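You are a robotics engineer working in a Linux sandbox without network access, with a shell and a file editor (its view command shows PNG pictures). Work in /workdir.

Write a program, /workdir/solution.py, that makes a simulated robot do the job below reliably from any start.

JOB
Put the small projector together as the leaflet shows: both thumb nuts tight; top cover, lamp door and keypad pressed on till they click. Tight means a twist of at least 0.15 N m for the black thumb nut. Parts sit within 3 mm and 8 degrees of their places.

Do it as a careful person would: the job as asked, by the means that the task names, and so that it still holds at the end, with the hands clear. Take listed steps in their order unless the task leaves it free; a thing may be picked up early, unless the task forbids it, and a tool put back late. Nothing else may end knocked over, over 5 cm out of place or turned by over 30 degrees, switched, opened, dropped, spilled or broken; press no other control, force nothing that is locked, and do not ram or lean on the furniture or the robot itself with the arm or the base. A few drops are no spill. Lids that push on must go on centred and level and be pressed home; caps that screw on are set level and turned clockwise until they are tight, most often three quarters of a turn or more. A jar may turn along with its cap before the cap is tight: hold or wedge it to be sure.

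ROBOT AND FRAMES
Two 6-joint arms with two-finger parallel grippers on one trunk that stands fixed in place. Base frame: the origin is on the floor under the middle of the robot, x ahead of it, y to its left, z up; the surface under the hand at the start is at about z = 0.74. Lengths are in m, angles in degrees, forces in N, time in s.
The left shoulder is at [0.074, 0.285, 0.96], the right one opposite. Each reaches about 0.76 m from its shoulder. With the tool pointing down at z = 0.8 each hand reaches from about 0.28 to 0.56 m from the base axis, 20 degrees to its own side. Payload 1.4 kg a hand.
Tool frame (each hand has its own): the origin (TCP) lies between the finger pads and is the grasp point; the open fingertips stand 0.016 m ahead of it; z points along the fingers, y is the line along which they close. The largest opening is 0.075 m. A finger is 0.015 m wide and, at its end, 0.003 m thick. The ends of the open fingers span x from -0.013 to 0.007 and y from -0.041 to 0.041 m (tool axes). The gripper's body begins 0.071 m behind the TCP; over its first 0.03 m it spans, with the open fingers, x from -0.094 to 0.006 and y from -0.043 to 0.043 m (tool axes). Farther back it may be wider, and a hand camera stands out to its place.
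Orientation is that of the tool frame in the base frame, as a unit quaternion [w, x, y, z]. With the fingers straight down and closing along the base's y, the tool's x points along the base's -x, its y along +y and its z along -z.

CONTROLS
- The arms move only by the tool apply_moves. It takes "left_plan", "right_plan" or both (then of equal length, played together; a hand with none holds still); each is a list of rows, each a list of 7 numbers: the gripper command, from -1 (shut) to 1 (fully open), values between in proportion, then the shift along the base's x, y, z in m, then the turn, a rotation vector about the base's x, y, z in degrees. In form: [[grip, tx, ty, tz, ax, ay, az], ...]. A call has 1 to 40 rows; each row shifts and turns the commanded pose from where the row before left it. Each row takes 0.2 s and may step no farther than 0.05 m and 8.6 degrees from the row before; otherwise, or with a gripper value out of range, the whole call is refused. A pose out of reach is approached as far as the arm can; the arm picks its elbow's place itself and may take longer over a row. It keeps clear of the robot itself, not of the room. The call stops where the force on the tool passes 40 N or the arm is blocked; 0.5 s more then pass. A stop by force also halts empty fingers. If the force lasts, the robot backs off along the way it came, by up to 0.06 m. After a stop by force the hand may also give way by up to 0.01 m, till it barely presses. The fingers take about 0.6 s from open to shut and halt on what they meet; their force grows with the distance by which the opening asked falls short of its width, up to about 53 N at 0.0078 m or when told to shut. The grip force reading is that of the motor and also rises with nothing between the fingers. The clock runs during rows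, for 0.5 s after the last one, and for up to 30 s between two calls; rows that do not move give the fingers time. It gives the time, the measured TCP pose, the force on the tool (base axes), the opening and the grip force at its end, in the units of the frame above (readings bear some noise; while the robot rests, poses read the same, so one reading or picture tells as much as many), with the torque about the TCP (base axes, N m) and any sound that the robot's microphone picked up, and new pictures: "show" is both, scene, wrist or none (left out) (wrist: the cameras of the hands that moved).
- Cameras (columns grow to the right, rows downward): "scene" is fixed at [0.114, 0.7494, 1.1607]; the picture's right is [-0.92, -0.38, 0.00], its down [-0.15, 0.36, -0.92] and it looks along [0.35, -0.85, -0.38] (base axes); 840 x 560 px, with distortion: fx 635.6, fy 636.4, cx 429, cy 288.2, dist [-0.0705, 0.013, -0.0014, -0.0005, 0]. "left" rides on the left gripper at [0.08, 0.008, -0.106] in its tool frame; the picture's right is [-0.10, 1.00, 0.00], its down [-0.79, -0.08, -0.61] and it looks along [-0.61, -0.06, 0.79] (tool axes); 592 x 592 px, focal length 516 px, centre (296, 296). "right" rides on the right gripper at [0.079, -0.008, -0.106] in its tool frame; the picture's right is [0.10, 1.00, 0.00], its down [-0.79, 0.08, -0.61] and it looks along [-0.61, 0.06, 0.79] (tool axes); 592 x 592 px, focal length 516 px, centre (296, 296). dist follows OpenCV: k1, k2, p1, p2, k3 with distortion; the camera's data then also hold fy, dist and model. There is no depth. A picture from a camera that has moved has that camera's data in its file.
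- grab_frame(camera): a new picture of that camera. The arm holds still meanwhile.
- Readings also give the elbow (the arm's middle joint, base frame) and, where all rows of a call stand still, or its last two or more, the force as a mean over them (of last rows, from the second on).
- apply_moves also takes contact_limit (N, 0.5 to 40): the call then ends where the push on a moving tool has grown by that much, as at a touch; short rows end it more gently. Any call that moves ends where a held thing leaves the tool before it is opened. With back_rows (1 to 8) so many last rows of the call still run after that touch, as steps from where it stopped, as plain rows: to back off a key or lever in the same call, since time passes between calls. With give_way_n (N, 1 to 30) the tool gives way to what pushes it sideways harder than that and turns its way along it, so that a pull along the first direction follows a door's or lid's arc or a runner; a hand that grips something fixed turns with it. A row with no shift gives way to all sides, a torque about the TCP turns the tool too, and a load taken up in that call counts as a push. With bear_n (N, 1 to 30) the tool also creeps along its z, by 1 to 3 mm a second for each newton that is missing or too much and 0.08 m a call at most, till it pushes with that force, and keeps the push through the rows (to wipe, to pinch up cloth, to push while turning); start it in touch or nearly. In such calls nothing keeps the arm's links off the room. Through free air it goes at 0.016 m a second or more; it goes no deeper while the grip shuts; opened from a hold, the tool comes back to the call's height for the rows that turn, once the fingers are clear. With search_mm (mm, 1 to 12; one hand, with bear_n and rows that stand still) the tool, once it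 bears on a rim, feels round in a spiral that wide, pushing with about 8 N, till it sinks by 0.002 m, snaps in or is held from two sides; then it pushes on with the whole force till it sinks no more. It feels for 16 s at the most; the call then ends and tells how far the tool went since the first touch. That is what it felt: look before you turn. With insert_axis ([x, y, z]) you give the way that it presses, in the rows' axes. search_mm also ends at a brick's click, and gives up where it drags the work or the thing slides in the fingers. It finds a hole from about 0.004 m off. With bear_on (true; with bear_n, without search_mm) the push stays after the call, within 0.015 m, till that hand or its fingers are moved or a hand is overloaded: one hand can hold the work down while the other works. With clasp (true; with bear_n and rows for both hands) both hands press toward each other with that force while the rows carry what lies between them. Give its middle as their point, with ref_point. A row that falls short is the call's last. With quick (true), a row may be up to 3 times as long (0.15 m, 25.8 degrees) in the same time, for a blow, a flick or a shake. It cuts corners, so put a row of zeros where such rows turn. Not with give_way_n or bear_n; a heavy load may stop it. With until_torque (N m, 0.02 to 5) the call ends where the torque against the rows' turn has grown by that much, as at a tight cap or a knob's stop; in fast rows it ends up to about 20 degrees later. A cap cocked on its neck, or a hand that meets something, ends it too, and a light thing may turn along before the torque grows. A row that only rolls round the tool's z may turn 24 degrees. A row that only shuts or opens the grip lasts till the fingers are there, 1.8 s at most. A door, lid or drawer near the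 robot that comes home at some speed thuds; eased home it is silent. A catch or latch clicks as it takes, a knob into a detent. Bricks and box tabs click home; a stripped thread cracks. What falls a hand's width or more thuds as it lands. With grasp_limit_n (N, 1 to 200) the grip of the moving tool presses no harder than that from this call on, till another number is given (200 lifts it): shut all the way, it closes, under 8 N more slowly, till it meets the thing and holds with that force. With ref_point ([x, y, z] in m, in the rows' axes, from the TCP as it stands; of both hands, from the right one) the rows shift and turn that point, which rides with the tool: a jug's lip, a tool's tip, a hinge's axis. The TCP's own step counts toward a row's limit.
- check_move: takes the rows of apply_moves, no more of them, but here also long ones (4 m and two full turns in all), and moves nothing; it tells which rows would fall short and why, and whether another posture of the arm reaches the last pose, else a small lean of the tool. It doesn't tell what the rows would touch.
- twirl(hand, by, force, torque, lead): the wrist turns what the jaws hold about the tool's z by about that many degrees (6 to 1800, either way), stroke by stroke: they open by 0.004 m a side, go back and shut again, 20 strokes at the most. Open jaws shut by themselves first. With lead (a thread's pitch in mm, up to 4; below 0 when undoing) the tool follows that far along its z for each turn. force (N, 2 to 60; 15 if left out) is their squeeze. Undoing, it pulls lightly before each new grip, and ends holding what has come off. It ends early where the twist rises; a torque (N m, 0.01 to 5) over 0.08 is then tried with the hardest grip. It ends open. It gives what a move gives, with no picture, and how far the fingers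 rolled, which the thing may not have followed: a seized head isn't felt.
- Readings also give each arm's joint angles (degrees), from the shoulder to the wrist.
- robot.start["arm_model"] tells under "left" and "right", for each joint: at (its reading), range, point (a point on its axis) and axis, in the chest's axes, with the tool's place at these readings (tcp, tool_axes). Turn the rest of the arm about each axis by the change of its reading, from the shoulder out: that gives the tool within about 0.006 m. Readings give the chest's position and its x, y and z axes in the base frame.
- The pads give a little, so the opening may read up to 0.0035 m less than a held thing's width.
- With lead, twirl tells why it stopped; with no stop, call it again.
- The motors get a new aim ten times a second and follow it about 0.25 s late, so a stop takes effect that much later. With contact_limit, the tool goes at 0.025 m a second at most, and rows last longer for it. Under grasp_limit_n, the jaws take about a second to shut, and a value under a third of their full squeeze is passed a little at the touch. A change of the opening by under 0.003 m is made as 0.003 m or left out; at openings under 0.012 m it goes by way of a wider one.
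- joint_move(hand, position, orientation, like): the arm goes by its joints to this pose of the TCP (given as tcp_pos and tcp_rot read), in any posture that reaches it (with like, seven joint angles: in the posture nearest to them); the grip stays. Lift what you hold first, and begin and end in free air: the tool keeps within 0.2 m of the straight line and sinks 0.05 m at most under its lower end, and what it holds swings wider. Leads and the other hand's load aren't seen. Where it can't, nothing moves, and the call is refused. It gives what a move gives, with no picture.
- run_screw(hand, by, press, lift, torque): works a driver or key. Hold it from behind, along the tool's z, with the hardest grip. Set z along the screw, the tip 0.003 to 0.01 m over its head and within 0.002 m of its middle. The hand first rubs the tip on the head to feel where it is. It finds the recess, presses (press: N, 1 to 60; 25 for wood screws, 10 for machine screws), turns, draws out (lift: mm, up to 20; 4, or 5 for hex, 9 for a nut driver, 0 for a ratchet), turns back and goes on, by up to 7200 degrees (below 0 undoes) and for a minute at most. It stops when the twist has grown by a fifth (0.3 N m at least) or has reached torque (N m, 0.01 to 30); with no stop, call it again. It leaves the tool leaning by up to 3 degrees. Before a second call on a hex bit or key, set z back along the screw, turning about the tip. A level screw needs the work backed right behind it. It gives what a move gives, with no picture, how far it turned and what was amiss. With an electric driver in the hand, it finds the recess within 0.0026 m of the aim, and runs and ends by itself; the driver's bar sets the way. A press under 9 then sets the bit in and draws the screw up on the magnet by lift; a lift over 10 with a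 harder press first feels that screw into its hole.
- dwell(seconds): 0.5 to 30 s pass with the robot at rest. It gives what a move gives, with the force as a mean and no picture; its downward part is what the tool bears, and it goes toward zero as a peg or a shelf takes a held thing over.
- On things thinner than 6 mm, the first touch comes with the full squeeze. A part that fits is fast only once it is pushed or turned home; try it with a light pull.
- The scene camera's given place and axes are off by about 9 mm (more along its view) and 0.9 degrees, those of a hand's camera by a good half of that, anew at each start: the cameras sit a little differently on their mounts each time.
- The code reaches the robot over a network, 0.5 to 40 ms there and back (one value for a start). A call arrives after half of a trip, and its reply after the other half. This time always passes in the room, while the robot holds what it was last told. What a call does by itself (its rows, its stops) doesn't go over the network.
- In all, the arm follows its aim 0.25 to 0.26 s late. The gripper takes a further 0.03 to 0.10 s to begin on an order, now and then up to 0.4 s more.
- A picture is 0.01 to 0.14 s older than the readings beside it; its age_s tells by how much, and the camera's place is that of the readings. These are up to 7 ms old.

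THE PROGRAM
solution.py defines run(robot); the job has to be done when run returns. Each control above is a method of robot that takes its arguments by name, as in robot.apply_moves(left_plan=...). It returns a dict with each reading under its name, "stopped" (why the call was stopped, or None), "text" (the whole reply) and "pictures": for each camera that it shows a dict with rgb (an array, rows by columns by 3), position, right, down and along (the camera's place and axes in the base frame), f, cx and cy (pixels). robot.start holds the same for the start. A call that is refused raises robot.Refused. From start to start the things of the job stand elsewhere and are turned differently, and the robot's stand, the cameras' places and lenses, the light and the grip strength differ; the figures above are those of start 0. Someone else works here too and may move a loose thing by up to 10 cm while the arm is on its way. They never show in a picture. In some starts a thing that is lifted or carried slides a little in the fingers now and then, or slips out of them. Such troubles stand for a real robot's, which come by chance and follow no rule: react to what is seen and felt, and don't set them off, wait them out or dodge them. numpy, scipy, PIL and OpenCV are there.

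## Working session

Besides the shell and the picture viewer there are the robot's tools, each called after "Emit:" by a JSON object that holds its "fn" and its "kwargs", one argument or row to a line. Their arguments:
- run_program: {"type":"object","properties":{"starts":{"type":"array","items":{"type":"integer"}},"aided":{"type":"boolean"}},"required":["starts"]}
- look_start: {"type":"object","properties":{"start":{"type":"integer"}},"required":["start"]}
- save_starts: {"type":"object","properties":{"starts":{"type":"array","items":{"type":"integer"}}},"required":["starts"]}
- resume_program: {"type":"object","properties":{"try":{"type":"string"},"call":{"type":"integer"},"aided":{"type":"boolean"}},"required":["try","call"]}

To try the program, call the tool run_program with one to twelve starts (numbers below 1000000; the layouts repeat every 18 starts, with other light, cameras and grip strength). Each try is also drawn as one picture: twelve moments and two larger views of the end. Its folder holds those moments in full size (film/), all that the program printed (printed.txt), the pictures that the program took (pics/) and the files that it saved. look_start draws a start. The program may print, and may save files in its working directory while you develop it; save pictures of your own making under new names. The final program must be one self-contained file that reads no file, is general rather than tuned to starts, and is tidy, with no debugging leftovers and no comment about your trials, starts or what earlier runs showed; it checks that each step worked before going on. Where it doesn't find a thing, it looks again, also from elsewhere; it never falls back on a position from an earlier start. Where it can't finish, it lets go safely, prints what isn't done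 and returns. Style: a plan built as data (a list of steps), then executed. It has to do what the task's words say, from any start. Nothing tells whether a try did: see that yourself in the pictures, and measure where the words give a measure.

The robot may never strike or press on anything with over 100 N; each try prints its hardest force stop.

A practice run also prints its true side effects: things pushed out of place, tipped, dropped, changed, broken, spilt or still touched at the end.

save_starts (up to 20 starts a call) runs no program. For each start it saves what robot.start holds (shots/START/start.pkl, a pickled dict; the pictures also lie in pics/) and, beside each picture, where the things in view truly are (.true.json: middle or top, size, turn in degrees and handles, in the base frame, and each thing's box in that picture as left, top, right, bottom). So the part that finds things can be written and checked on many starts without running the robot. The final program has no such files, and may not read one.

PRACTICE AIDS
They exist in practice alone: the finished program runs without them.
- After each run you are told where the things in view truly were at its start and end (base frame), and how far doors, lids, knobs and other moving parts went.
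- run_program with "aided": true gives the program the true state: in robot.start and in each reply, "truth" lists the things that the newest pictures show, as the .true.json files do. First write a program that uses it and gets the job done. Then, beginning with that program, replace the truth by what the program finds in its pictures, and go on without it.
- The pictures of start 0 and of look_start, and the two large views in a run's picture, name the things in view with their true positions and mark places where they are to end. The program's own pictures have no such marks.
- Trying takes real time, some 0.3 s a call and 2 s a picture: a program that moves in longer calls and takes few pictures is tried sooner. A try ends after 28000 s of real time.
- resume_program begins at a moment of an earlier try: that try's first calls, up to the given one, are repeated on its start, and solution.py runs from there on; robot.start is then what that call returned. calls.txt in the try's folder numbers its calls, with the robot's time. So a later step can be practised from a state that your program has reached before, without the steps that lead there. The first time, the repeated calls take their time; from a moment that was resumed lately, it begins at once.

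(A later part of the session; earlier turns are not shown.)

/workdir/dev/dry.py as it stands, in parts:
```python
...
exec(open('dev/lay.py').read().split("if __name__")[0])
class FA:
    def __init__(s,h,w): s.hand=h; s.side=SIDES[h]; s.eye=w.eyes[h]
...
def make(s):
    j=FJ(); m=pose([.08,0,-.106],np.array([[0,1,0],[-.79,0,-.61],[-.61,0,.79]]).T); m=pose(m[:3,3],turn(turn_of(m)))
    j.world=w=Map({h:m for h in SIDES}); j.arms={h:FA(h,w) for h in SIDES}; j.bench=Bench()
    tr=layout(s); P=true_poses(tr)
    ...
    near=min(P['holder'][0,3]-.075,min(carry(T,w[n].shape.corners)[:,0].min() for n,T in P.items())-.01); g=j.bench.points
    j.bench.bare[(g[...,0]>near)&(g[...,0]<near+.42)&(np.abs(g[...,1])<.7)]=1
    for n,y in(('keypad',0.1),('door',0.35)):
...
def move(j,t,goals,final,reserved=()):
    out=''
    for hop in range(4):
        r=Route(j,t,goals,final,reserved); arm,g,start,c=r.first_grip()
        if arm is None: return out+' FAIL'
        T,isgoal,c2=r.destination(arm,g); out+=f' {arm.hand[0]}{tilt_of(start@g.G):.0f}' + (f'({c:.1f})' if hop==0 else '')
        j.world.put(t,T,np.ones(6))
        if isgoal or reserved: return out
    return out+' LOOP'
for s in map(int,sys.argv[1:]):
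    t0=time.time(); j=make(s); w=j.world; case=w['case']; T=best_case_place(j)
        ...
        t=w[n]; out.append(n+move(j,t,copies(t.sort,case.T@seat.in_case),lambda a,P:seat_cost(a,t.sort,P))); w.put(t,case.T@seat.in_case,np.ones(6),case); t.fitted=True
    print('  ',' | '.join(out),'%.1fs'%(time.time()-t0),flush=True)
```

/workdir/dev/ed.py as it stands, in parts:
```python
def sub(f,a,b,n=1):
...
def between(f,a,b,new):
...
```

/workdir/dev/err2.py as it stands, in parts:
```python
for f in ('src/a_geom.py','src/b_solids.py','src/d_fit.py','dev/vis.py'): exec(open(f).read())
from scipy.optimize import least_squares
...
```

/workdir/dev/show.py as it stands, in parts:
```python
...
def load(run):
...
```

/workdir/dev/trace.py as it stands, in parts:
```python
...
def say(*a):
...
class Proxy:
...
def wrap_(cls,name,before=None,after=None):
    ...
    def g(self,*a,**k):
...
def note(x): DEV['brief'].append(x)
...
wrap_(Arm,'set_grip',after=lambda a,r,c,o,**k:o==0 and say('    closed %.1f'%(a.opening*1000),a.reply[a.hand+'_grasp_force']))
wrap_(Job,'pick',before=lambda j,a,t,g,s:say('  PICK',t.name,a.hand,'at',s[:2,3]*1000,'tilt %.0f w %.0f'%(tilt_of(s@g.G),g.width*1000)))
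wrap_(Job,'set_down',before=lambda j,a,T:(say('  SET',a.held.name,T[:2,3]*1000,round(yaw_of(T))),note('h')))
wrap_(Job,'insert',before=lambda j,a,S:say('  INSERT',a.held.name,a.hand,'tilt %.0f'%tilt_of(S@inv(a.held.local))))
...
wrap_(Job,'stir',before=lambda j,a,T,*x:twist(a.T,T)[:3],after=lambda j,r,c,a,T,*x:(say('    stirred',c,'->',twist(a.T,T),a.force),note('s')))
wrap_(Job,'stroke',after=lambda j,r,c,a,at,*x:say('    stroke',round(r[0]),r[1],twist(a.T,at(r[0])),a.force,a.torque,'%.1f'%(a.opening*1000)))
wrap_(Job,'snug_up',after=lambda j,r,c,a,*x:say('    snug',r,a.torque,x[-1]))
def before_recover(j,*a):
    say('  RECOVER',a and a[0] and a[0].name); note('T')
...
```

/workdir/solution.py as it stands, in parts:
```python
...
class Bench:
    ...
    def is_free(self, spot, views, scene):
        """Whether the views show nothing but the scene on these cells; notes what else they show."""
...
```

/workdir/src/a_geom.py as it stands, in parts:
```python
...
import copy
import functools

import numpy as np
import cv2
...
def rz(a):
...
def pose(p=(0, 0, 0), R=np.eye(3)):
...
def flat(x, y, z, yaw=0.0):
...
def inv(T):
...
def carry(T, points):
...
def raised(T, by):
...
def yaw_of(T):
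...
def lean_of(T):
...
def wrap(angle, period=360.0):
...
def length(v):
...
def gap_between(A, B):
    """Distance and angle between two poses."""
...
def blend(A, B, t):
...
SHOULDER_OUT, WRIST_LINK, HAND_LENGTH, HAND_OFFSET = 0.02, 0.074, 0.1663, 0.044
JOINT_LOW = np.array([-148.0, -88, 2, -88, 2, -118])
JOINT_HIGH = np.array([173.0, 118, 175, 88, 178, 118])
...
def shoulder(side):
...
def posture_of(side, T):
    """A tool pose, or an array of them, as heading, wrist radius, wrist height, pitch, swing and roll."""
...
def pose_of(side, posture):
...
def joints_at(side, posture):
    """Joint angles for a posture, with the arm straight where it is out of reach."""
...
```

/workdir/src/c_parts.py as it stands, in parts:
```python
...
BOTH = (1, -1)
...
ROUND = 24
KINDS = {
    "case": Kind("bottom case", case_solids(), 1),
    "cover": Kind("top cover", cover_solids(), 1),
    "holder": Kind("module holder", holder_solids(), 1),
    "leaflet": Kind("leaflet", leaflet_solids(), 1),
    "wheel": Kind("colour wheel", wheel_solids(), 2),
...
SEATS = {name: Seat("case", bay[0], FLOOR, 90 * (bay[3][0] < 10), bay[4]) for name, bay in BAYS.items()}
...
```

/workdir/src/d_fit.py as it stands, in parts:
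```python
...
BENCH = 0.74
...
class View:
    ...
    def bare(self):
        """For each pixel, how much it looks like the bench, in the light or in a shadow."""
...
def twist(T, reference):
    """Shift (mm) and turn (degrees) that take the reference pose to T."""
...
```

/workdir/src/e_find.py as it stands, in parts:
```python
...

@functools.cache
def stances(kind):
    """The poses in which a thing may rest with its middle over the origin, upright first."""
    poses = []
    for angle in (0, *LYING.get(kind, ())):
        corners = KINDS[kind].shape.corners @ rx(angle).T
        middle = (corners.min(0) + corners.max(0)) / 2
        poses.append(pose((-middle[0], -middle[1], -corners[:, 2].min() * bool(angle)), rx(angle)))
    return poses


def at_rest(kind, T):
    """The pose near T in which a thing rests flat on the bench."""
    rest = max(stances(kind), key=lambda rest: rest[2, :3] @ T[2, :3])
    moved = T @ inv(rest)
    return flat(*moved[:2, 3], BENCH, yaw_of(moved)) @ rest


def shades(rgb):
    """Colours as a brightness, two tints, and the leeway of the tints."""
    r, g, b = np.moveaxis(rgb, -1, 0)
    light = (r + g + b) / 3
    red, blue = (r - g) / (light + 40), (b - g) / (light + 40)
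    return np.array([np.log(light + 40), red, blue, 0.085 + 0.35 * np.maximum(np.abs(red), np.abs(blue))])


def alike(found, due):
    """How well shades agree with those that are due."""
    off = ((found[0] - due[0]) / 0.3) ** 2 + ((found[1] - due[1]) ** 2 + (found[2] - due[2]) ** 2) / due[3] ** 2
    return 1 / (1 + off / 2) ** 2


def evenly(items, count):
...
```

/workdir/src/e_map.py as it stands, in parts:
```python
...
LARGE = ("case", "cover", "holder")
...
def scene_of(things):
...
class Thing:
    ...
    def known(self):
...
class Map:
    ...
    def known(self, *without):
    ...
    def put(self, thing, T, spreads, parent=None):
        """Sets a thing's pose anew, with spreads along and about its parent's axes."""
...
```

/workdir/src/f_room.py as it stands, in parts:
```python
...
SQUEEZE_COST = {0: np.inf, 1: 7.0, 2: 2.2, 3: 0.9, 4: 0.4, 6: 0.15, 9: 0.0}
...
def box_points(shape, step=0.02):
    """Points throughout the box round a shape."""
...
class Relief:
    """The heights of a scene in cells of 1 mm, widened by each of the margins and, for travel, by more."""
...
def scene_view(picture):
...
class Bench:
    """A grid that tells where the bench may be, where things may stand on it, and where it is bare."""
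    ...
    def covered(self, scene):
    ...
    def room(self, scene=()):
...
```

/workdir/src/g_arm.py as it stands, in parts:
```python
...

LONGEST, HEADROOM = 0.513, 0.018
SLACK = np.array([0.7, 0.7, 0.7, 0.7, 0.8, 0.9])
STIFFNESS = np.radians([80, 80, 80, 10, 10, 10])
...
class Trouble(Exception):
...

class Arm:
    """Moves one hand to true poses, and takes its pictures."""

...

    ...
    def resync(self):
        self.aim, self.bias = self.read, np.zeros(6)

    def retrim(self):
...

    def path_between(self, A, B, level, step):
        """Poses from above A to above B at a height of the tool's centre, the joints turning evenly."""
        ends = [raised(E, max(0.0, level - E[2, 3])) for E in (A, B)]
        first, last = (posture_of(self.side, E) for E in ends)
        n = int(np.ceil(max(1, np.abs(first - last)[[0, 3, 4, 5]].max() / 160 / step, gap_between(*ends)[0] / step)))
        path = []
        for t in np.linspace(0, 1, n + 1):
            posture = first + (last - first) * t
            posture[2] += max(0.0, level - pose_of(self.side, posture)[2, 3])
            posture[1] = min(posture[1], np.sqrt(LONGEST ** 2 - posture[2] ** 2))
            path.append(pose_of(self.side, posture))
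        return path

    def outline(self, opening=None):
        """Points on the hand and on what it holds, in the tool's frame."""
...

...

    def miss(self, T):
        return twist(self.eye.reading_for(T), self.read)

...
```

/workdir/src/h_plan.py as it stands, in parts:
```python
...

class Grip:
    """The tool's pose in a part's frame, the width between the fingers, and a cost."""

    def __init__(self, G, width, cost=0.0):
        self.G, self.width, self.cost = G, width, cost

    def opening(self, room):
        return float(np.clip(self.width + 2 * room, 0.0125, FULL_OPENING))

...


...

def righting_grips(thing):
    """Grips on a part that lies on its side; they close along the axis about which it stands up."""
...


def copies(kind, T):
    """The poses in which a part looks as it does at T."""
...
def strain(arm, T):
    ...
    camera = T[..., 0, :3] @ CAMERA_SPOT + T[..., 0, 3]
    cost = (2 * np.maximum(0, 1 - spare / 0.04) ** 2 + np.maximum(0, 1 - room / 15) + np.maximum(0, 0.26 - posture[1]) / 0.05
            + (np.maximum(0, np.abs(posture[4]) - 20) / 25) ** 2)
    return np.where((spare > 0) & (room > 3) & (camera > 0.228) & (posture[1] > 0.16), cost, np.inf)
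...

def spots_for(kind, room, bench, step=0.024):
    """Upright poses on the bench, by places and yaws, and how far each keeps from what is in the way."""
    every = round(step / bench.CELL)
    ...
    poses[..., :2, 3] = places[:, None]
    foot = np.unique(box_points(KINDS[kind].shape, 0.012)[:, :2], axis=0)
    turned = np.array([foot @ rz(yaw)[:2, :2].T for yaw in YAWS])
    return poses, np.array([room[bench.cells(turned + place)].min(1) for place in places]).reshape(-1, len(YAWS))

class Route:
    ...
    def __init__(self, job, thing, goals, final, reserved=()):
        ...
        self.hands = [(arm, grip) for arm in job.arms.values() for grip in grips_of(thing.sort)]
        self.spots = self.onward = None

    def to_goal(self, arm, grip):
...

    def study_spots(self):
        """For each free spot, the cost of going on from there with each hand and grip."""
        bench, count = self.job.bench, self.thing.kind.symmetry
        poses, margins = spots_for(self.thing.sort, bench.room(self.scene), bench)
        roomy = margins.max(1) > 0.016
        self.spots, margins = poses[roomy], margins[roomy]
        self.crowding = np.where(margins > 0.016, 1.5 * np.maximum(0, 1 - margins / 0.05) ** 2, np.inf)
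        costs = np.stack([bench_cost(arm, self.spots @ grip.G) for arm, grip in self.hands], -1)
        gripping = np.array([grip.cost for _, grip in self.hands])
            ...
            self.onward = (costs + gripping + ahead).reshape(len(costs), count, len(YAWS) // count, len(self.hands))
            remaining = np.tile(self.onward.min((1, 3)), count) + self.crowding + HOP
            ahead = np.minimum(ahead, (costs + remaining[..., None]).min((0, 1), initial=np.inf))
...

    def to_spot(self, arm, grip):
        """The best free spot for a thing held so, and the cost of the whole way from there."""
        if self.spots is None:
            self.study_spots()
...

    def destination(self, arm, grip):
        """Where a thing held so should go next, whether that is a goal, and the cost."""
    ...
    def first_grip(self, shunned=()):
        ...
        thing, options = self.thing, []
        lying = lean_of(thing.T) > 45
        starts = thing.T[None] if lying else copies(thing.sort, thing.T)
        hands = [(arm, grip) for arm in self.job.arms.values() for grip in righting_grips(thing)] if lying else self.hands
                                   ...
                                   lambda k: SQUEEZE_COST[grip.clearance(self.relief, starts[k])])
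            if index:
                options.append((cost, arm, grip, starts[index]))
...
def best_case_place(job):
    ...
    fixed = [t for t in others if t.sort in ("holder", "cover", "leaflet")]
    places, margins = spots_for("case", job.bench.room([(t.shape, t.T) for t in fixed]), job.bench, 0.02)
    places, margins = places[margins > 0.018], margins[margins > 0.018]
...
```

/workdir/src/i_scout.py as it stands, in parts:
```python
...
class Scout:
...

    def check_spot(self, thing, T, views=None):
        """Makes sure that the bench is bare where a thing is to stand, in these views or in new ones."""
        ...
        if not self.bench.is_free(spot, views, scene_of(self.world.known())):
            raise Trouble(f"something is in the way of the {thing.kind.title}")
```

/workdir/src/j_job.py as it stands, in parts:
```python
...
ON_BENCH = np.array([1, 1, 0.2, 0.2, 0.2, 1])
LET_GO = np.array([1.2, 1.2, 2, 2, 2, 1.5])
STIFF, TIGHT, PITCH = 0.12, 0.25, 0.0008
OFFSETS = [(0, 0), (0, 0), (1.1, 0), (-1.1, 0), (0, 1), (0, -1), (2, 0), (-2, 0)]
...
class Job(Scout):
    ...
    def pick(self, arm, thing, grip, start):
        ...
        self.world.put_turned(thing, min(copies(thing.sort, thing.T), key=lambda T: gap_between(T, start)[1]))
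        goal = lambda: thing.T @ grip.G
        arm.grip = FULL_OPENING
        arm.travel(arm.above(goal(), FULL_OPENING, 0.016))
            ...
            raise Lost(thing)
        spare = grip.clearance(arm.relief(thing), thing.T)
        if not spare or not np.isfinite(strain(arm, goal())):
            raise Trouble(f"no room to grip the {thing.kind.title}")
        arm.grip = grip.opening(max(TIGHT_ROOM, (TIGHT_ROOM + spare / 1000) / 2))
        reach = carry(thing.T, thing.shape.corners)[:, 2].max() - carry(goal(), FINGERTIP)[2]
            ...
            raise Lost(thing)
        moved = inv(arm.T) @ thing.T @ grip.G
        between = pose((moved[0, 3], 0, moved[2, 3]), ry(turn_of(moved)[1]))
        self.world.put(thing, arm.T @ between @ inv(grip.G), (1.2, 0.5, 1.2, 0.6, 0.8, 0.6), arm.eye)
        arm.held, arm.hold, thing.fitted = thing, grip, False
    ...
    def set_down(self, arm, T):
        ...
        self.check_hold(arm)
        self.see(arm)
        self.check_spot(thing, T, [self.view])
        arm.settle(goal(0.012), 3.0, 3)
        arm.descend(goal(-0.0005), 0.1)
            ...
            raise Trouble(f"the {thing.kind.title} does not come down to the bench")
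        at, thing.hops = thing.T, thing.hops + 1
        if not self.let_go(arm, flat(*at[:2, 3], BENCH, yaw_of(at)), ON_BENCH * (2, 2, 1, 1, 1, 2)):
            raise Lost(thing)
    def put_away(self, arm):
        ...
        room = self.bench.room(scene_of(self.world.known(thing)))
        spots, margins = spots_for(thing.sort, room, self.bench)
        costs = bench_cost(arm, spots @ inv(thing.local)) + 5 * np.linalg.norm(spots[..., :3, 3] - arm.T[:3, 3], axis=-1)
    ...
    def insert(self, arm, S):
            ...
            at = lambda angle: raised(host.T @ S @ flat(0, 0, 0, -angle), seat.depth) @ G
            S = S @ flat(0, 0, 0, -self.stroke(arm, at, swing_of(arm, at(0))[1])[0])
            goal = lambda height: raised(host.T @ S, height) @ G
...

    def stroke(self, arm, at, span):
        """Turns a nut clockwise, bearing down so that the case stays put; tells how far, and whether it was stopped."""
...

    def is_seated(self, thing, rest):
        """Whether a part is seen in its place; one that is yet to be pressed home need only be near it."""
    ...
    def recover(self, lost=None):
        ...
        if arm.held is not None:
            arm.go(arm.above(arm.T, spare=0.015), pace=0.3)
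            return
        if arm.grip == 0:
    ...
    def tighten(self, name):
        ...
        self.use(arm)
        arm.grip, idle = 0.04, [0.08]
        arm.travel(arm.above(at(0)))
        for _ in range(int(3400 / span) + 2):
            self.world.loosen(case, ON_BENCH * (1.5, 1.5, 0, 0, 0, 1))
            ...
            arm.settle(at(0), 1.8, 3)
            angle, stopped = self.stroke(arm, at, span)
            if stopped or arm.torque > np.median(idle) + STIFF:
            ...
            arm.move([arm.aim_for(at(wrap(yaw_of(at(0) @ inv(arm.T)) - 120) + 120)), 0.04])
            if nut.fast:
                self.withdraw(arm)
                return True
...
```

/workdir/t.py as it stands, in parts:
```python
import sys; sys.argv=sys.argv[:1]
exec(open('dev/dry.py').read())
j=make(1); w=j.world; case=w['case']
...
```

```bash
cd /workdir; cat > /tmp/p1.py <<'E'
exec(open('dev/ed.py').read())
G='src/g_arm.py'
sub(G,'LONGEST, HEADROOM = 0.513, 0.018\n','LONGEST, EASY_REACH, HEADROOM = 0.513, 0.495, 0.018\nMOST_LAG = np.array([9, 9, 10, 2, 2.5, 1.5])\n')
sub(G,'''class Arm:
''','''def within_reach(side, posture, reach):
    """The pose of a posture, with the wrist drawn in and the hand tipped up as far as the joints need."""
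    posture = posture.copy()
    posture[1] = min(posture[1], np.sqrt(reach ** 2 - posture[2] ** 2))
    posture[3] -= max(0.0, joints_at(side, posture)[3] - JOINT_HIGH[3] + 2)
    return pose_of(side, posture)


def levelled(side, postures):
    """A way through postures on which the hand tilts no more than its two ends ask, if the wrist allows that."""
    first, last = (pose_of(side, posture) for posture in postures[[0, -1]])
    last, way = flat(0, 0, 0, -yaw_of(last @ inv(first))) @ last, postures.copy()
    for t, posture in zip(np.linspace(0, 1, len(way)), way):
        wrist = pose_of(side, posture) @ flat(-HAND_OFFSET, 0, -HAND_LENGTH)
        R = blend(first, last, t)[:3, :3]
        wrist[:3, :3] = rz(yaw_of(wrist[:3, :3] @ R.T)) @ R
        posture[3:] = posture_of(side, wrist @ flat(HAND_OFFSET, 0, HAND_LENGTH))[3:]
    q = joints_at(side, way.T).T[:, 4:]
    allowed = np.all((q > JOINT_LOW[4:]) & (q < JOINT_HIGH[4:])) and np.abs(np.diff(way[:, 3:], axis=0)).max() < 20
    return way if allowed else postures


class Arm:
''')
sub(G,"        self.aim, self.bias = self.read, np.zeros(6)\n","        self.aim, self.bias = self.read, np.clip(self.bias, -MOST_LAG, MOST_LAG)\n")
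between(G,"    def path_between(","    def outline(",'''    def path_between(self, A, B, level, step):
        """Poses from above A to above B at a height of the tool's centre; the joints turn evenly, or keep a load level."""
        ends = [raised(E, max(0.0, level - E[2, 3])) for E in (A, B)]
        first, last = (posture_of(self.side, E) for E in ends)
        n = int(np.ceil(max(1, np.abs(first - last)[[0, 3, 4, 5]].max() / 160 / step, gap_between(*ends)[0] / step)))
        postures, path = np.linspace(first, last, n + 1), []
        for k, posture in enumerate(postures if self.held is None else levelled(self.side, postures)):
            posture[2] += max(0.0, level - pose_of(self.side, posture)[2, 3])
            path.append(within_reach(self.side, posture, EASY_REACH if 0 < k < n else LONGEST))
        return path

''')
sub(G,'''    def miss(self, T):''','''    def draw_back(self):
        """Up above all that is near, and in from full stretch."""
        posture = posture_of(self.side, self.aim_for(self.above(self.T, spare=0.015)))
        self.move([within_reach(self.side, posture, reach) for reach in (LONGEST, EASY_REACH)], pace=0.3)

    def miss(self, T):''')

F='src/e_find.py'
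sub(F,'''def at_rest(kind, T):
    """The pose near T in which a thing rests flat on the bench."""
    rest = max(stances(kind), key=lambda rest: rest[2, :3] @ T[2, :3])
''','''def stance_of(kind, T):
    return max(stances(kind), key=lambda rest: rest[2, :3] @ T[2, :3])


def at_rest(kind, T):
    """The pose near T in which a thing rests flat on the bench."""
    rest = stance_of(kind, T)
''')

H='src/h_plan.py'
between(H,'class Grip:','    def opening(','''class Grip:
    """The tool's pose in a part's frame, the width between the fingers, a cost, and how the hand stands before it shuts."""

    def __init__(self, G, width, cost=0.0, approach=None):
        self.G, self.width, self.cost, self.approach = G, width, cost, approach or self

''')
between(H,'def righting_grips(','def copies(','''@functools.cache
def skewed_grips(kind):
    """Grips at long reach that come at a small part askew; it turns square to the fingers as they shut."""
    own, grips = Relief([(KINDS[kind].shape, np.eye(4))], ground=0.0), []
    for grip in grips_of(kind) if kind not in LARGE and KINDS[kind].symmetry != ROUND else ():
        tip = flat(*carry(grip.G, FINGERTIP))
        for angle in (-22, -12, 12, 22) if tilt_of(grip.G) > 35 else ():
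            G = tip @ flat(0, 0, 0, angle) @ inv(tip) @ grip.G
            wider = (Grip(G, width) for width in np.arange(grip.width + 0.002, 0.069, 0.002))
            approach = next((way for way in wider if way.clearance(own, np.eye(4)) > 1), None)
            if approach:
                grips.append(Grip(grip.G, grip.width, grip.cost + 1.5 + abs(angle) / 10, approach))
    return grips


def lying_grips(kind, rest):
    """Grips on a part that lies on its side; with those that come steeply from its top it can be stood up."""
    up, top, corners, grips = rest[2, :3], np.array([0.0, 0, 1]), KINDS[kind].shape.solids[0].corners, []
    across, middle = np.cross(up, top), corners.mean(0)
    ways = [(across, top, tilt) for tilt in (-40, -20, 0, 20, 34, 40, 45, 50, 56)] + [(top, across, tilt) for tilt in (-40, -20, 0, 20, 40)]
    for closing, behind, tilt in ways:
        z = -np.cos(np.radians(tilt)) * up - np.sin(np.radians(tilt)) * behind
        tip = middle * (1, 1, 1.4 if behind is top and tilt > 30 else 1)
        height = max(carry(rest, middle)[2] - 0.005, 0.0017) + 0.007 * abs(z @ behind)
        tip += up * (height - carry(rest, tip)[2])
        for way in BOTH:
            R = np.c_[np.cross(way * closing, z), way * closing, z]
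            grips.append(Grip(pose(tip - R @ FINGERTIP, R), float(np.ptp(corners @ closing))))
    return grips


''')
sub(H,"cost = (2 * np.maximum(0, 1 - spare / 0.04) ** 2 + np.maximum(0, 1 - room / 15) + np.maximum(0, 0.26 - posture[1]) / 0.05\n            + (np",
      "cost = (2 * np.maximum(0, 1 - spare / 0.04) ** 2 + np.maximum(0, 1.5 - spare / 0.006) + np.maximum(0, 1 - room / 15)\n            + np.maximum(0, 0.26 - posture[1]) / 0.05 + (np")
sub(H,'''def spots_for(kind, room, bench, step=0.024):
    """Upright poses on the bench, by places and yaws, and how far each keeps from what is in the way."""''','''def spots_for(kind, room, bench, rest=np.eye(4), step=0.024):
    """Poses on the bench in a stance, by places and yaws, and how far each keeps from what is in the way."""''')
sub(H,"foot = np.unique(box_points(KINDS[kind].shape, 0.012)[:, :2], axis=0)","foot = np.unique(carry(rest, box_points(KINDS[kind].shape, 0.012))[:, :2].round(5), axis=0)")
sub(H,"    return poses, np.array([room[","    return poses @ rest, np.array([room[")
sub(H,"job.bench, 0.02)","job.bench, step=0.02)")
sub(H,"        self.spots = self.onward = None\n","        self.lying, self.rest = lean_of(thing.T) > 45, stance_of(thing.sort, thing.T)\n        self.spots = self.beds = None\n")
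sub(H,'''    def study_spots(self):
        """For each free spot, the cost of going on from there with each hand and grip."""
        bench, count = self.job.bench, self.thing.kind.symmetry
        poses, margins = spots_for(self.thing.sort, bench.room(self.scene), bench)
        roomy = margins.max(1) > 0.016
        self.spots, margins = poses[roomy], margins[roomy]
        self.crowding = np.where(margins > 0.016, 1.5 * np.maximum(0, 1 - margins / 0.05) ** 2, np.inf)
''','''    def free_spots(self, rest):
        """Poses on the bench in a stance, and costs for how crowded they are."""
        poses, margins = spots_for(self.thing.sort, self.job.bench.room(self.scene), self.job.bench, rest)
        roomy = margins.max(1) > 0.016
        return poses[roomy], np.where(margins > 0.016, 1.5 * np.maximum(0, 1 - margins / 0.05) ** 2, np.inf)[roomy]

    def study_spots(self):
        """For each free spot, the cost of going on from there with each hand and grip."""
        self.spots, crowding = self.free_spots(np.eye(4))
        count = self.thing.kind.symmetry
''')
sub(H,"count) + self.crowding + HOP","count) + crowding + HOP")
sub(H,'''    def to_spot(self, arm, grip):
        """The best free spot for a thing held so, and the cost of the whole way from there."""
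''','''    def to_stand(self, arm, grip):
        """The best free spot on which to stand a thing held so, and the cost of the whole way from there."""
''')
sub(H,'''    def destination(self, arm, grip):''','''    def study_beds(self):
        """For each free spot, the cost of standing the thing up with each hand and grip after it has been laid there."""
        self.beds, crowding = self.free_spots(self.rest)
        hands = [(arm, grip, self.to_stand(arm, grip)[1]) for arm in self.job.arms.values()
                 for grip in lying_grips(self.thing.sort, self.rest) if grip.G[2, 2] < -0.5]
        self.risers = [grip for _, grip, _ in hands]
        self.rising = np.stack([bench_cost(arm, self.beds @ grip.G) + cost + crowding + HOP for arm, grip, cost in hands], -1)
        self.rising[..., [not grip.clearance(Relief([]), raised(self.rest, BENCH)) for grip in self.risers]] = np.inf

    def to_bed(self, arm, grip):
        """The best free spot on which to lay a lying thing held so, and the cost of the whole way from there."""
        if self.beds is None:
            self.study_beds()

        def squeezes(*index):
            again = cheapest(self.rising[index], lambda k: SQUEEZE_COST[self.risers[k].clearance(self.relief, self.beds[index])], 6)[1]
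            return SQUEEZE_COST[grip.clearance(self.relief, self.beds[index])] + again - self.rising[index].min()

        index, cost = cheapest(bench_cost(arm, self.beds @ grip.G) + self.rising.min(-1), squeezes, 100)
        return index and self.beds[index], cost

    def to_spot(self, arm, grip):
        spot, cost = self.to_stand(arm, grip)
        return self.to_bed(arm, grip) if spot is None and self.lying else (spot, cost)

    def destination(self, arm, grip):''')
between(H,"        lying = lean_of(thing.T) > 45\n        starts","            if index:",'''        starts = thing.T[None] if self.lying else copies(thing.sort, thing.T)
        grips = lying_grips(thing.sort, self.rest) if self.lying else grips_of(thing.sort) + skewed_grips(thing.sort)
        for arm, grip in itertools.product(self.job.arms.values(), grips):
            tools = starts @ grip.approach.G
            repeats = sum((np.abs(tools - T).max((1, 2)) < 0.1) * 2.5 for T in shunned)
            index, cost = cheapest(bench_cost(arm, tools) + grip.cost + repeats,
                                   lambda k: SQUEEZE_COST[grip.approach.clearance(self.relief, starts[k])])
''')
sub('src/a_geom.py','import functools\n','import functools\nimport itertools\n')

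J='src/j_job.py'
sub(J,"        goal = lambda: thing.T @ grip.G\n        arm.grip = FULL","        way = grip.approach\n        goal = lambda: thing.T @ way.G\n        arm.grip = FULL")
sub(J,"spare = grip.clearance(arm.relief(thing), thing.T)","spare = way.clearance(arm.relief(thing), thing.T)")
sub(J,"arm.grip = grip.opening(max(TIGHT_ROOM, (TIGHT","arm.grip = way.opening(max(TIGHT_ROOM, (TIGHT")
sub(J,"moved = inv(arm.T) @ thing.T @ grip.G","moved = inv(arm.T) @ goal()")
sub(J,"@ inv(grip.G), (1.2, 0.5, 1.2, 0.6, 0.8, 0.6), arm.eye)","@ inv(grip.G), TAKEN * (1 if way is grip else (3, 1, 3, 1, 2, 1)), arm.eye)")
sub(J,"LET_GO = np","TAKEN = np.array([1.2, 0.5, 1.2, 0.6, 0.8, 0.6])\nLET_GO = np")
sub(J,"        self.see(arm)\n        self.check_spot(thing, T, [self.view])\n","        self.see(arm)\n")
sub(J,'''        at, thing.hops = thing.T, thing.hops + 1
        if not self.let_go(arm, flat(*at[:2, 3], BENCH, yaw_of(at)), ON_BENCH''','''        thing.hops += 1
        if not self.let_go(arm, at_rest(thing.sort, thing.T), ON_BENCH''')
sub(J,"spots, margins = spots_for(thing.sort, room, self.bench)","spots, margins = spots_for(thing.sort, room, self.bench, stance_of(thing.sort, thing.T))")
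sub(J,"            arm.go(arm.above(arm.T, spare=0.015), pace=0.3)\n","            arm.draw_back()\n")
sub(J,"STIFF, TIGHT, PITCH = 0.12, 0.25, 0.0008","STIFF, TIGHT, PITCH = 0.1, 0.18, 0.0008")
between(J,"    def stroke(self","    def is_seated(",'''    def stroke(self, arm, at, span, idle, squeeze=30):
        """Turns a nut clockwise till it gets stiff, bearing down so that the case stays put.

        Tells how far it went and by how much the twist then is above the idle ones, to which it adds."""
        arm.set_grip(0.0, grasp_limit_n=squeeze)
        for first, last in itertools.pairwise(np.linspace(0, span, int(span / 75) + 2)):
            if abs(arm.opening - 0.0215) > 0.003:
                raise Trouble("the fingers lost the thumb nut")
            arm.move([arm.aim_for(at(angle), 6) for angle in np.linspace(first, last, 7)[1:]], pace=2)
            effort = arm.torque - np.median(idle)
            if effort > STIFF:
                break
            idle.append(arm.torque)
        return wrap(yaw_of(at(0) @ inv(arm.T)) - 120) + 120, effort

''')
sub(J,"swing_of(arm, at(0))[1])[0])","swing_of(arm, at(0))[1], [IDLE])[0])")
sub(J,"STIFF, TIGHT, PITCH = 0.1, 0.18, 0.0008","IDLE, STIFF, TIGHT, PITCH = 0.08, 0.1, 0.18, 0.0008")
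sub(J,"arm.grip, idle = 0.04, [0.08]","arm.grip, idle, stiff = 0.04, [IDLE], 0")
sub(J,"range(int(3400 / span) + 2)","range(int(3400 / span) + 7)")
between(J,"            angle, stopped = self.stroke(arm, at, span)","            if nut.fast:\n                self.withdraw",'''            angle, effort = self.stroke(arm, at, span, idle, min(46, 26 + 4 * max(1, stiff)))
            stiff = stiff + 1 if effort > STIFF else 0
            nut.fast = stiff > 1 and effort > TIGHT
            nut.local[2, 3] = max(seat.S[2, 3], nut.local[2, 3] - PITCH * angle / 360 - nut.fast)
            arm.move([arm.aim_for(at(angle)), 0.04])
''')
I='src/i_scout.py'
between(I,"    def check_spot(","            raise Trouble(f\"something",'''    def check_spot(self, thing, T):
        """Looks to make sure that the bench is bare where a thing is to stand."""
        spot = self.bench.covered([(thing.shape, T)])
        if not self.bench.is_free(spot, self.search(spot, lambda gain: gain < 2), scene_of(self.world.known())):
''')
T='dev/trace.py'
sub(T,"say('    stroke',round(r[0]),r[1],twist(a.T,at(r[0])),a.force,a.torque,","say('    stroke',round(r[0]),'%.2f'%r[1],x[2:],[round(v*100) for v in x[1][-3:]],twist(a.T,at(r[0])),a.force,a.torque,")
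sub(T,"wrap_(Job,'snug_up',after=lambda j,r,c,a,*x:say('    snug',r,a.torque,x[-1]))\n","")
sub(T,"g.width*1000)))","g.width*1000),'' if g.approach is g else 'SKEW %.0f'%(g.approach.width*1000)))")
sub(T,"round(yaw_of(T))),note('h')","round(yaw_of(T)),'lean %.0f'%lean_of(T)),note('h')")
E
python /tmp/p1.py; python --version; head -9 src/e_find.py
cat > mkr.sh <<'E'
#!/bin/sh
# mkr.sh run start state files... : build with an embedded state; prints the call to resume from
cd /workdir; R=runs/$(printf %03d $1)_start$2; S=$R/state$3.pkl; shift; shift; shift
python - $S $R <<'P'
import sys,base64,zlib,pickle
b=open(sys.argv[1],'rb').read(); t=pickle.loads(b)['t']
open('/tmp/blob.py','w').write(f"\nimport base64,zlib\nBLOB=zlib.decompress(base64.b64decode({base64.b64encode(zlib.compress(b))!r}))\n")
L=[l.split() for l in open(sys.argv[2]+'/calls.txt')]; print(sys.argv[2],'t',t,[l for l in L if abs(float(l[1])-t)<0.7])
P
./mk.sh /tmp/blob.py "$@"
E
cat > /tmp/p2.py <<'E'
exec(open('dev/ed.py').read())
D='dev/dry.py'
sub(D,"j.bench=Bench()","j.bench=Bench(scene_view(pickle.load(open(f'shots/{s}/start.pkl','rb'))['pictures']['scene']))")
sub(D,"class FA:","import pickle,time,sys\nclass FA:")
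sub(D,"j.bench.bare[(","j.bench.votes[0]=1; j.bench.votes[1][(")
sub(D,"{tilt_of(start@g.G):.0f}'","{tilt_of(start@g.approach.G):.0f}'+'k'*(g.approach is not g)+'L'*int(lean_of(T)>45)")
sub(D,"for hop in range(4)","for hop in range(5)")
sub(D,"        if isgoal or reserved","        t.hops+=1\n        if isgoal or reserved")
sub(D,"    print('  ',' | '.join(out),","    print('  ',' | '.join(o for o in out if len(o.split())>2+(o[:3] in('nut','spa')) or float(o.split('(')[1].split(')')[0])>5),")
E
python /tmp/p2.py; (python dev/dry.py 0 1 2 3 4 5 6 7 8 > /tmp/d1.txt 2>&1 &) ; python dev/dry.py 9 10 11 12 13 14 15 16 17 > /tmp/d2.txt 2>&1; sleep 5; cat /tmp/d1.txt /tmp/d2.txt
```

```text
Python 3.13.15


# ---------------------------------------------------- finding things by their looks

LYING = {"fan": (90, -90), "wheel": (90,), "filter": (90,), "speaker": (90,), "ballast": (90,), "spacer": (90,)}
INNER, RING = 96, 48


@functools.cache
Traceback (most recent call last):
  File "/workdir/dev/dry.py", line 29, in <module>
    t0=time.time(); j=make(s); w=j.world; case=w['case']; T=best_case_place(j)
                      ~~~~^^^
  File "/workdir/dev/dry.py", line 8, in make
    j.world=w=Map({h:m for h in SIDES}); j.arms={h:FA(h,w) for h in SIDES}; j.bench=Bench()
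                                                                                    ~~~~~^^
TypeError: Bench.__init__() missing 1 required positional argument: 'overview'
Traceback (most recent call last):
  File "/workdir/dev/dry.py", line 29, in <module>
    t0=time.time(); j=make(s); w=j.world; case=w['case']; T=best_case_place(j)
                      ~~~~^^^
  File "/workdir/dev/dry.py", line 8, in make
    j.world=w=Map({h:m for h in SIDES}); j.arms={h:FA(h,w) for h in SIDES}; j.bench=Bench()
                                                                                    ~~~~~^^
TypeError: Bench.__init__() missing 1 required positional argument: 'overview'Traceback (most recent call last):
  File "/tmp/p1.py", line 3, in <module>
    sub(G,'LONGEST, HEADROOM = 0.513, 0.018\n','LONGEST, EASY_REACH, HEADROOM = 0.513, 0.495, 0.018\nMOST_LAG = np.array([9, 9, 10, 2, 2.5, 1.5])\n')
    ~~~^^^^^^^^^^^^^^^^^^^^^^^^^^^^^^^^^^^^^^^^^^^^^^^^^^^^^^^^^^^^^^^^^^^^^^^^^^^^^^^^^^^^^^^^^^^^^^^^^^^^^^^^^^^^^^^^^^^^^^^^^^^^^^^^^^^^^^^^^^^^^^
  File "<string>", line 2, in sub
FileNotFoundError: [Errno 2] No such file or directory: '/workdir/src/src/g_arm.py'
Traceback (most recent call last):
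  File "/tmp/p2.py", line 3, in <module>
    sub(D,"j.bench=Bench()","j.bench=Bench(scene_view(pickle.load(open(f'shots/{s}/start.pkl','rb'))['pictures']['scene']))")
    ~~~^^^^^^^^^^^^^^^^^^^^^^^^^^^^^^^^^^^^^^^^^^^^^^^^^^^^^^^^^^^^^^^^^^^^^^^^^^^^^^^^^^^^^^^^^^^^^^^^^^^^^^^^^^^^^^^^^^^^^^
  File "<string>", line 2, in sub
FileNotFoundError: [Errno 2] No such file or directory: '/workdir/src/dev/dry.py'
```

```bash
cd /workdir; cat dev/ed.py; cat > dev/ed.py <<'E'
import os
def _p(f): return f'/workdir/{f}' if '/' in f else f'/workdir/src/{f}'
def sub(f,a,b):
    s=open(_p(f)).read()
    if s.count(a)!=1: print('!!! SUB',f,s.count(a),a[:70]); return
    open(_p(f),'w').write(s.replace(a,b))
def between(f,a,b,new):
    "replaces from the start of a up to the start of b"
    s=open(_p(f)).read()
    if s.count(a)!=1 or b not in s[s.index(a)+1:]: print('!!! BETWEEN',f,s.count(a),a[:70]); return
    i=s.index(a); j=s.index(b,i+1); open(_p(f),'w').write(s[:i]+new+s[j:])
E
cp -r src /workdir/src_023; python /tmp/p1.py; python /tmp/p2.py; (python dev/dry.py 0 1 2 3 4 5 6 7 8 > /tmp/d1.txt 2>&1 &) ; python dev/dry.py 9 10 11 12 13 14 15 16 17 > /tmp/d2.txt 2>&1; sleep 5; cat /tmp/d1.txt /tmp/d2.txt
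```

```text
def sub(f,a,b,n=1):
    s=open('/workdir/src/'+f).read(); assert s.count(a)>=1,(f,a); assert n==0 or s.count(a)==n,(f,a,s.count(a)); open('/workdir/src/'+f,'w').write(s.replace(a,b))
def between(f,a,b,new):
    s=open('/workdir/src/'+f).read(); i=s.index(a); j=s.index(b,i); open('/workdir/src/'+f,'w').write(s[:i]+new+s[j:])
== 0 case [ 0.42 -0.07] -96 -> [ 0.42 -0.08] 90 2.4s
   fan r25(4.2) r-0 | nut 1 r25(3.6) r-0 | door l-20(4.2) r-0 4.6s
== 1 case [0.69 0.09] -107 -> [ 0.5  -0.44] 90 0.9s
   case r44(8.2) r18 | optics r38(8.0) r18 | fan r62(8.6) r18 | lamp r38(5.6) r-0 | mains r38(5.2) r-10 | speaker r38(4.9) r-0 | spacer 1 l-0(3.7) r-0 | video l44(8.2) r-20 | nut 1 r25(3.6) r-0 | nut 2 r32(3.7) r-0 | cover l62(9.2) r-10 | keypad l10(4.0) r-10 | door l10(4.6) r-10 5.9s
== 2 case [ 0.55 -0.1 ] -90 -> [ 0.46 -0.06] 90 1.2s
   *spacer 1 r-0(3.2) | *nut 1 r-0(3.3) | optics r56(10.3) r18 | blower r32(4.3) r-0 | ballast r56(6.6) r-0 | cover l32(5.8) l10 | door l-0(4.8) r-10 5.1s
== 3 case [ 0.57 -0.09] -89 -> [ 0.5  -0.16] 120 1.4s
Traceback (most recent call last):
  File "/workdir/dev/dry.py", line 35, in <module>
    if in_the_way(t,T): out.append('*'+t.name+move(j,t,copies(t.sort,T@SEATS[t.name].in_case),lambda a,P:seat_cost(a,t.sort,P),seated_scene(T,t.name)))
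                                                                       ~~~~~^^^^^^^^
KeyError: 'holder'
== 9 case [ 0.5  -0.17] 166 -> [ 0.48 -0.18] 105 1.9s
   cover r44(5.6) r-0 | door l-0(3.1) r-0 3.7s
== 10 case [ 0.45 -0.05] -90 -> [ 0.44 -0.08] 120 2.0s
   video r32(5.8) r-0 | door l-10(3.4) r-0 4.0s
== 11 case [ 0.61 -0.15] -160 -> [ 0.46 -0.1 ] 105 1.1s
   *spacer 2 r-0(3.7) | optics r56(8.5) r-0 | lamp r32(4.5) r-0 | blower r38(4.4) r-0 | mains r38(5.0) r-0 | nut 1 l-0(3.1) r-0 | nut 2 l-0(3.2) r-0 | cover l38(6.1) l10 | door l-0(3.3) r-0 4.6s
== 12 case [ 0.52 -0.07] 0 -> [ 0.38 -0.12] 90 1.7s
   *spacer 2 l-0(3.5) | fan r44(4.9) r-0 | mains r38(5.0) r-0 | door l-0(3.0) r-0 4.4s
== 13 case [ 0.59 -0.06] 92 -> [ 0.42 -0.06] 90 1.5s
Traceback (most recent call last):
  File "/workdir/dev/dry.py", line 35, in <module>
    if in_the_way(t,T): out.append('*'+t.name+move(j,t,copies(t.sort,T@SEATS[t.name].in_case),lambda a,P:seat_cost(a,t.sort,P),seated_scene(T,t.name)))
                                                                       ~~~~~^^^^^^^^
KeyError: 'holder'
```

```bash
cd /workdir; python - <<'E'
exec(open('dev/ed.py').read())
sub('dev/dry.py',"if in_the_way(t,T):","if t.name in SEATS and t.sort!='cover' and in_the_way(t,T,.015):")
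E
(python dev/dry.py 3 4 5 6 7 8 > /tmp/d1.txt 2>&1 &) ; python dev/dry.py 13 14 15 16 17 > /tmp/d2.txt 2>&1; sleep 10; cat /tmp/d1.txt /tmp/d2.txt
```

```text
== 3 case [ 0.57 -0.09] -89 -> [ 0.5  -0.16] 120 1.6s
   *spacer 2 r-0(3.4) | optics r44(6.3) r-0 | blower r38(4.7) r-0 | mains r50k(9.3) r-0 | video l10(4.6) r-10 | nut 1 r50(5.9) r-0 | cover l38(9.8) r25 r10 | door l-0(3.6) r-10 5.8s
== 4 case [ 0.56 -0.09] 90 -> [ 0.48 -0.1 ] 105 1.3s
   *spacer 2 r-0(3.6) | blower r38(4.6) r-0 | mains r50k(10.2) r-0 | spacer 1 r50(5.8) r-0 | nut 1 l-0(3.7) r-0 | cover l32(6.9) l18 | door l-0(4.4) r-0 4.6s
== 13 case [ 0.59 -0.06] 92 -> [ 0.42 -0.06] 90 1.6s
Traceback (most recent call last):
  File "/workdir/dev/dry.py", line 39, in <module>
    print('  ',' | '.join(o for o in out if len(o.split())>2+(o[:3] in('nut','spa')) or float(o.split('(')[1].split(')')[0])>5),'%.1fs'%(time.time()-t0),flush=True)
               ~~~~~~~~~~^^^^^^^^^^^^^^^^^^^^^^^^^^^^^^^^^^^^^^^^^^^^^^^^^^^^^^^^^^^^^^^^^^^^^^^^^^^^^^^^^^^^^^^^^^^^^^^^^^^^^^
  File "/workdir/dev/dry.py", line 39, in <genexpr>
    print('  ',' | '.join(o for o in out if len(o.split())>2+(o[:3] in('nut','spa')) or float(o.split('(')[1].split(')')[0])>5),'%.1fs'%(time.time()-t0),flush=True)
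                                                                                              ~~~~~~~~~~~~^^^
IndexError: list index out of range
```

```bash
cd /workdir; python - <<'E'
exec(open('dev/ed.py').read())
sub('dev/dry.py',"for o in out if len(o.split())","for o in out if 'FAIL' in o or len(o.split())")
E
cat /tmp/d1.txt | tail -n +5; pkill -f dry.py; (python dev/dry.py 5 6 7 8 > /tmp/d1.txt 2>&1 &) ; python dev/dry.py 13 14 15 16 17 > /tmp/d2.txt 2>&1; sleep 5; cat /tmp/d1.txt /tmp/d2.txt
```

```text
== 5 case [0.55 0.  ] -90 -> [0.44 0.52] 90 1.2s
   wheel r-0(3.2) l-0 | optics r62(9.3) l10 | fan r18(3.4) l-0 | lamp r38(4.3) l-0 | blower r-0(3.7) l-0 | ballast r-0(3.7) l-0 | filter r-0(4.9) l18 | speaker r50(6.3) l10 | nut 1 r-0(3.0) l-0 4.9s
== 5 case [0.55 0.  ] -90 -> [0.44 0.52] 90 1.4s
   wheel r-0(3.2) l-0 | optics r62(9.3) l10 | fan r18(3.4) l-0 | lamp r38(4.3) l-0 | blower r-0(3.7) l-0 | ballast r-0(3.7) l-0 | filter r-0(4.9) l18 | speaker r50(6.3) l10 | nut 1 r-0(3.0) l-0 5.4s
== 6 case [0.41 0.02] -90 -> [0.4 0. ] 75 1.8s
   optics r38(6.2) l-10 | fan r-0L(7.7) r50 r-0 | video l32(4.2) l-0 5.3s
== 7 case [0.62 0.02] 172 -> [ 0.46 -0.54] 75 1.2s
   optics r50(8.6) r10 | mains r50(7.2) r-0 | nut 1 l-0(3.2) r-0 | nut 2 l-0(3.0) r-0 | cover l25(5.3) r-10 | keypad l-0(3.0) r-0 | door l-0(3.7) r-10 4.5s
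== 8 case [ 0.55 -0.02] -90 -> [ 0.46 -0.5 ] 90 1.1s
   blower r32(6.4) | ballast r50(6.0) r-0 | video l18(3.3) r-0 | nut 2 l-0(3.0) r-0 | cover l18(4.4) r-0 | keypad l10(3.1) r-0 | door l10(3.9) r-10 3.8s
== 13 case [ 0.59 -0.06] 92 -> [ 0.42 -0.06] 90 1.5s
   *spacer 2 l-0(3.4) | lamp r44(4.5) r-0 | ballast r25(3.9) r-0 | mains r50(7.2) r-0 | nut 1 FAIL | cover l25(4.9) l-0 | door l-0(4.4) r-10 4.6s
== 14 case [0.67 0.04] 173 -> [ 0.5 -0.5] 90 0.9s
   fan r32(6.6) r-20 | lamp FAIL | blower r44(9.3) r18 | mains FAIL | spacer 2 l-0(3.5) r-0 | video l25(3.5) r-0 | nut 1 l-0(5.5) r-0 | nut 2 l-0(3.2) r-0 | cover l50(7.4) r10 | keypad l18(3.3) r-0 | door l18(4.9) r-20 4.7s
== 15 case [ 0.58 -0.07] 94 -> [ 0.4  -0.04] 105 1.9s
   *nut 1 r-0(3.0) | *nut 2 r-0(3.0) | blower r32(4.1) r-0 | mains r44(4.6) r-0 3.5s
== 16 case [ 0.58 -0.03] -88 -> [ 0.46 -0.54] 75 1.2s
   mains r44(7.1) r-0 | spacer 1 r50(7.8) r-0 | video l10(3.5) r-0 | cover l50(6.3) r-0 | door l-0(3.7) r-10 3.6s
== 17 case [ 0.52 -0.06] -89 -> [ 0.44 -0.08] 90 1.2s
   *spacer 1 r-0(3.2) | *nut 1 r-0(3.0) | lamp r50(5.0) r-0 | blower r25(3.8) r-0 | mains r56(8.9) r-0 | door l-0(3.9) r-10 3.8s
```

```bash
cd /workdir; cat > dev/far.py <<'E'
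exec(open('dev/dry.py').read().split("for s in map")[0])
np.set_printoptions(precision=3,suppress=True,linewidth=200)
for a in sys.argv[1:]:
    s,n=a.split(':'); j=make(int(s)); w=j.world; t=w[n.replace('_',' ')]
    print(a,t.T[:3,3],round(yaw_of(t.T)),[ (round(length((t.T[:3,3]-shoulder(k))[:2]),3), round(np.degrees(np.arctan2(*(t.T[:3,3]-shoulder(k))[1::-1])))) for k in (1,-1)])
    print('  near',[(o.name,((o.T-t.T)[:2,3]*1000).round().tolist()) for o in w.known(t) if length((o.T-t.T)[:2,3])<.09+length(o.kind.size)/2])
    rel=Relief(scene_of(w.known(t))); R=[]
    for arm in j.arms.values():
        for g in grips_of(t.sort)+skewed_grips(t.sort):
            for st in copies(t.sort,t.T):
                T=st@g.approach.G; p=posture_of(arm.side,T); r=np.hypot(p[1],max(-p[2],p[2]+.05))
                R.append((r,arm.hand,round(tilt_of(T)),g.approach is not g,round(g.width*1000),float(strain(arm,T)),g.approach.clearance(rel,st) if r<.53 else -1))
    for r in sorted(R)[:5]: print('   ',r)
    print('   clear',[r for r in sorted(R) if r[-1]>0][:2])
E
python dev/far.py 13:nut_1 14:lamp 14:mains 3:mains 4:mains
```

```text
13:nut_1 [ 0.708 -0.043  0.74 ] 71 [(0.733, -28), (0.697, 22)]
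  near [('case', [-119.0, -18.0])]
    (np.float64(0.5151545893090266), 'right', 50, False, 22, inf, 0)
    (np.float64(0.5174808823762035), 'right', 50, False, 22, inf, 2)
    (np.float64(0.5239527399312763), 'right', 50, False, 22, inf, 0)
    (np.float64(0.5309060329149713), 'right', 50, False, 22, inf, -1)
    (np.float64(0.5378625016500735), 'right', 44, False, 22, inf, -1)
   clear [(np.float64(0.5174808823762035), 'right', 50, False, 22, inf, 2)]
14:lamp [ 0.808 -0.338  0.74 ] 147 [(0.983, -40), (0.749, -3)]
  near [('blower', [-86.0, -29.0])]
    (np.float64(0.5343066748012537), 'right', 56, True, 46, inf, -1)
    (np.float64(0.5418382278142339), 'right', 56, True, 46, inf, -1)
    (np.float64(0.5475944824614465), 'right', 56, True, 46, inf, -1)
    (np.float64(0.554744248133294), 'right', 56, True, 46, inf, -1)
    (np.float64(0.5552165363639902), 'right', 50, True, 46, inf, -1)
   clear []
14:mains [ 0.755 -0.174  0.74 ] -116 [(0.841, -34), (0.706, 10)]
  near []
    (np.float64(0.5189922721154416), 'right', 56, True, 27, inf, 0)
    (np.float64(0.5385201834840045), 'right', 50, True, 27, inf, -1)
    (np.float64(0.5390900491507982), 'right', 56, False, 27, inf, -1)
    (np.float64(0.5474246763271282), 'right', 50, True, 26, inf, -1)
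    (np.float64(0.5568606806348482), 'right', 50, False, 27, inf, -1)
   clear []
3:mains [ 0.726 -0.388  0.74 ] 30 [(0.958, -46), (0.672, -8)]
  near []
    (np.float64(0.4946552185620817), 'right', 50, True, 26, 0.5861856137144044, 0)
    (np.float64(0.5051142758743163), 'right', 50, True, 26, 1.4854638448892132, 9)
    (np.float64(0.5131867572353753), 'right', 56, True, 27, inf, 0)
    (np.float64(0.5168250085873449), 'right', 44, True, 26, inf, 0)
    (np.float64(0.5243909088405265), 'right', 50, False, 26, inf, 9)
   clear [(np.float64(0.5051142758743163), 'right', 50, True, 26, 1.4854638448892132, 9), (np.float64(0.5243909088405265), 'right', 50, False, 26, inf, 9)]
4:mains [ 0.746 -0.39   0.74 ] 10 [(0.973, -45), (0.692, -7)]
  near [('blower', [-66.0, 96.0])]
    (np.float64(0.5097653629428275), 'right', 50, True, 26, 2.6505087142018677, 0)
    (np.float64(0.5099600881341223), 'right', 50, True, 26, 2.7009081659563243, 9)
    (np.float64(0.5169536572395159), 'right', 50, False, 26, inf, 9)
    (np.float64(0.5312654889107563), 'right', 50, True, 26, inf, -1)
    (np.float64(0.532465811490629), 'right', 44, True, 26, inf, -1)
   clear [(np.float64(0.5099600881341223), 'right', 50, True, 26, 2.7009081659563243, 9), (np.float64(0.5169536572395159), 'right', 50, False, 26, inf, 9)]
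```

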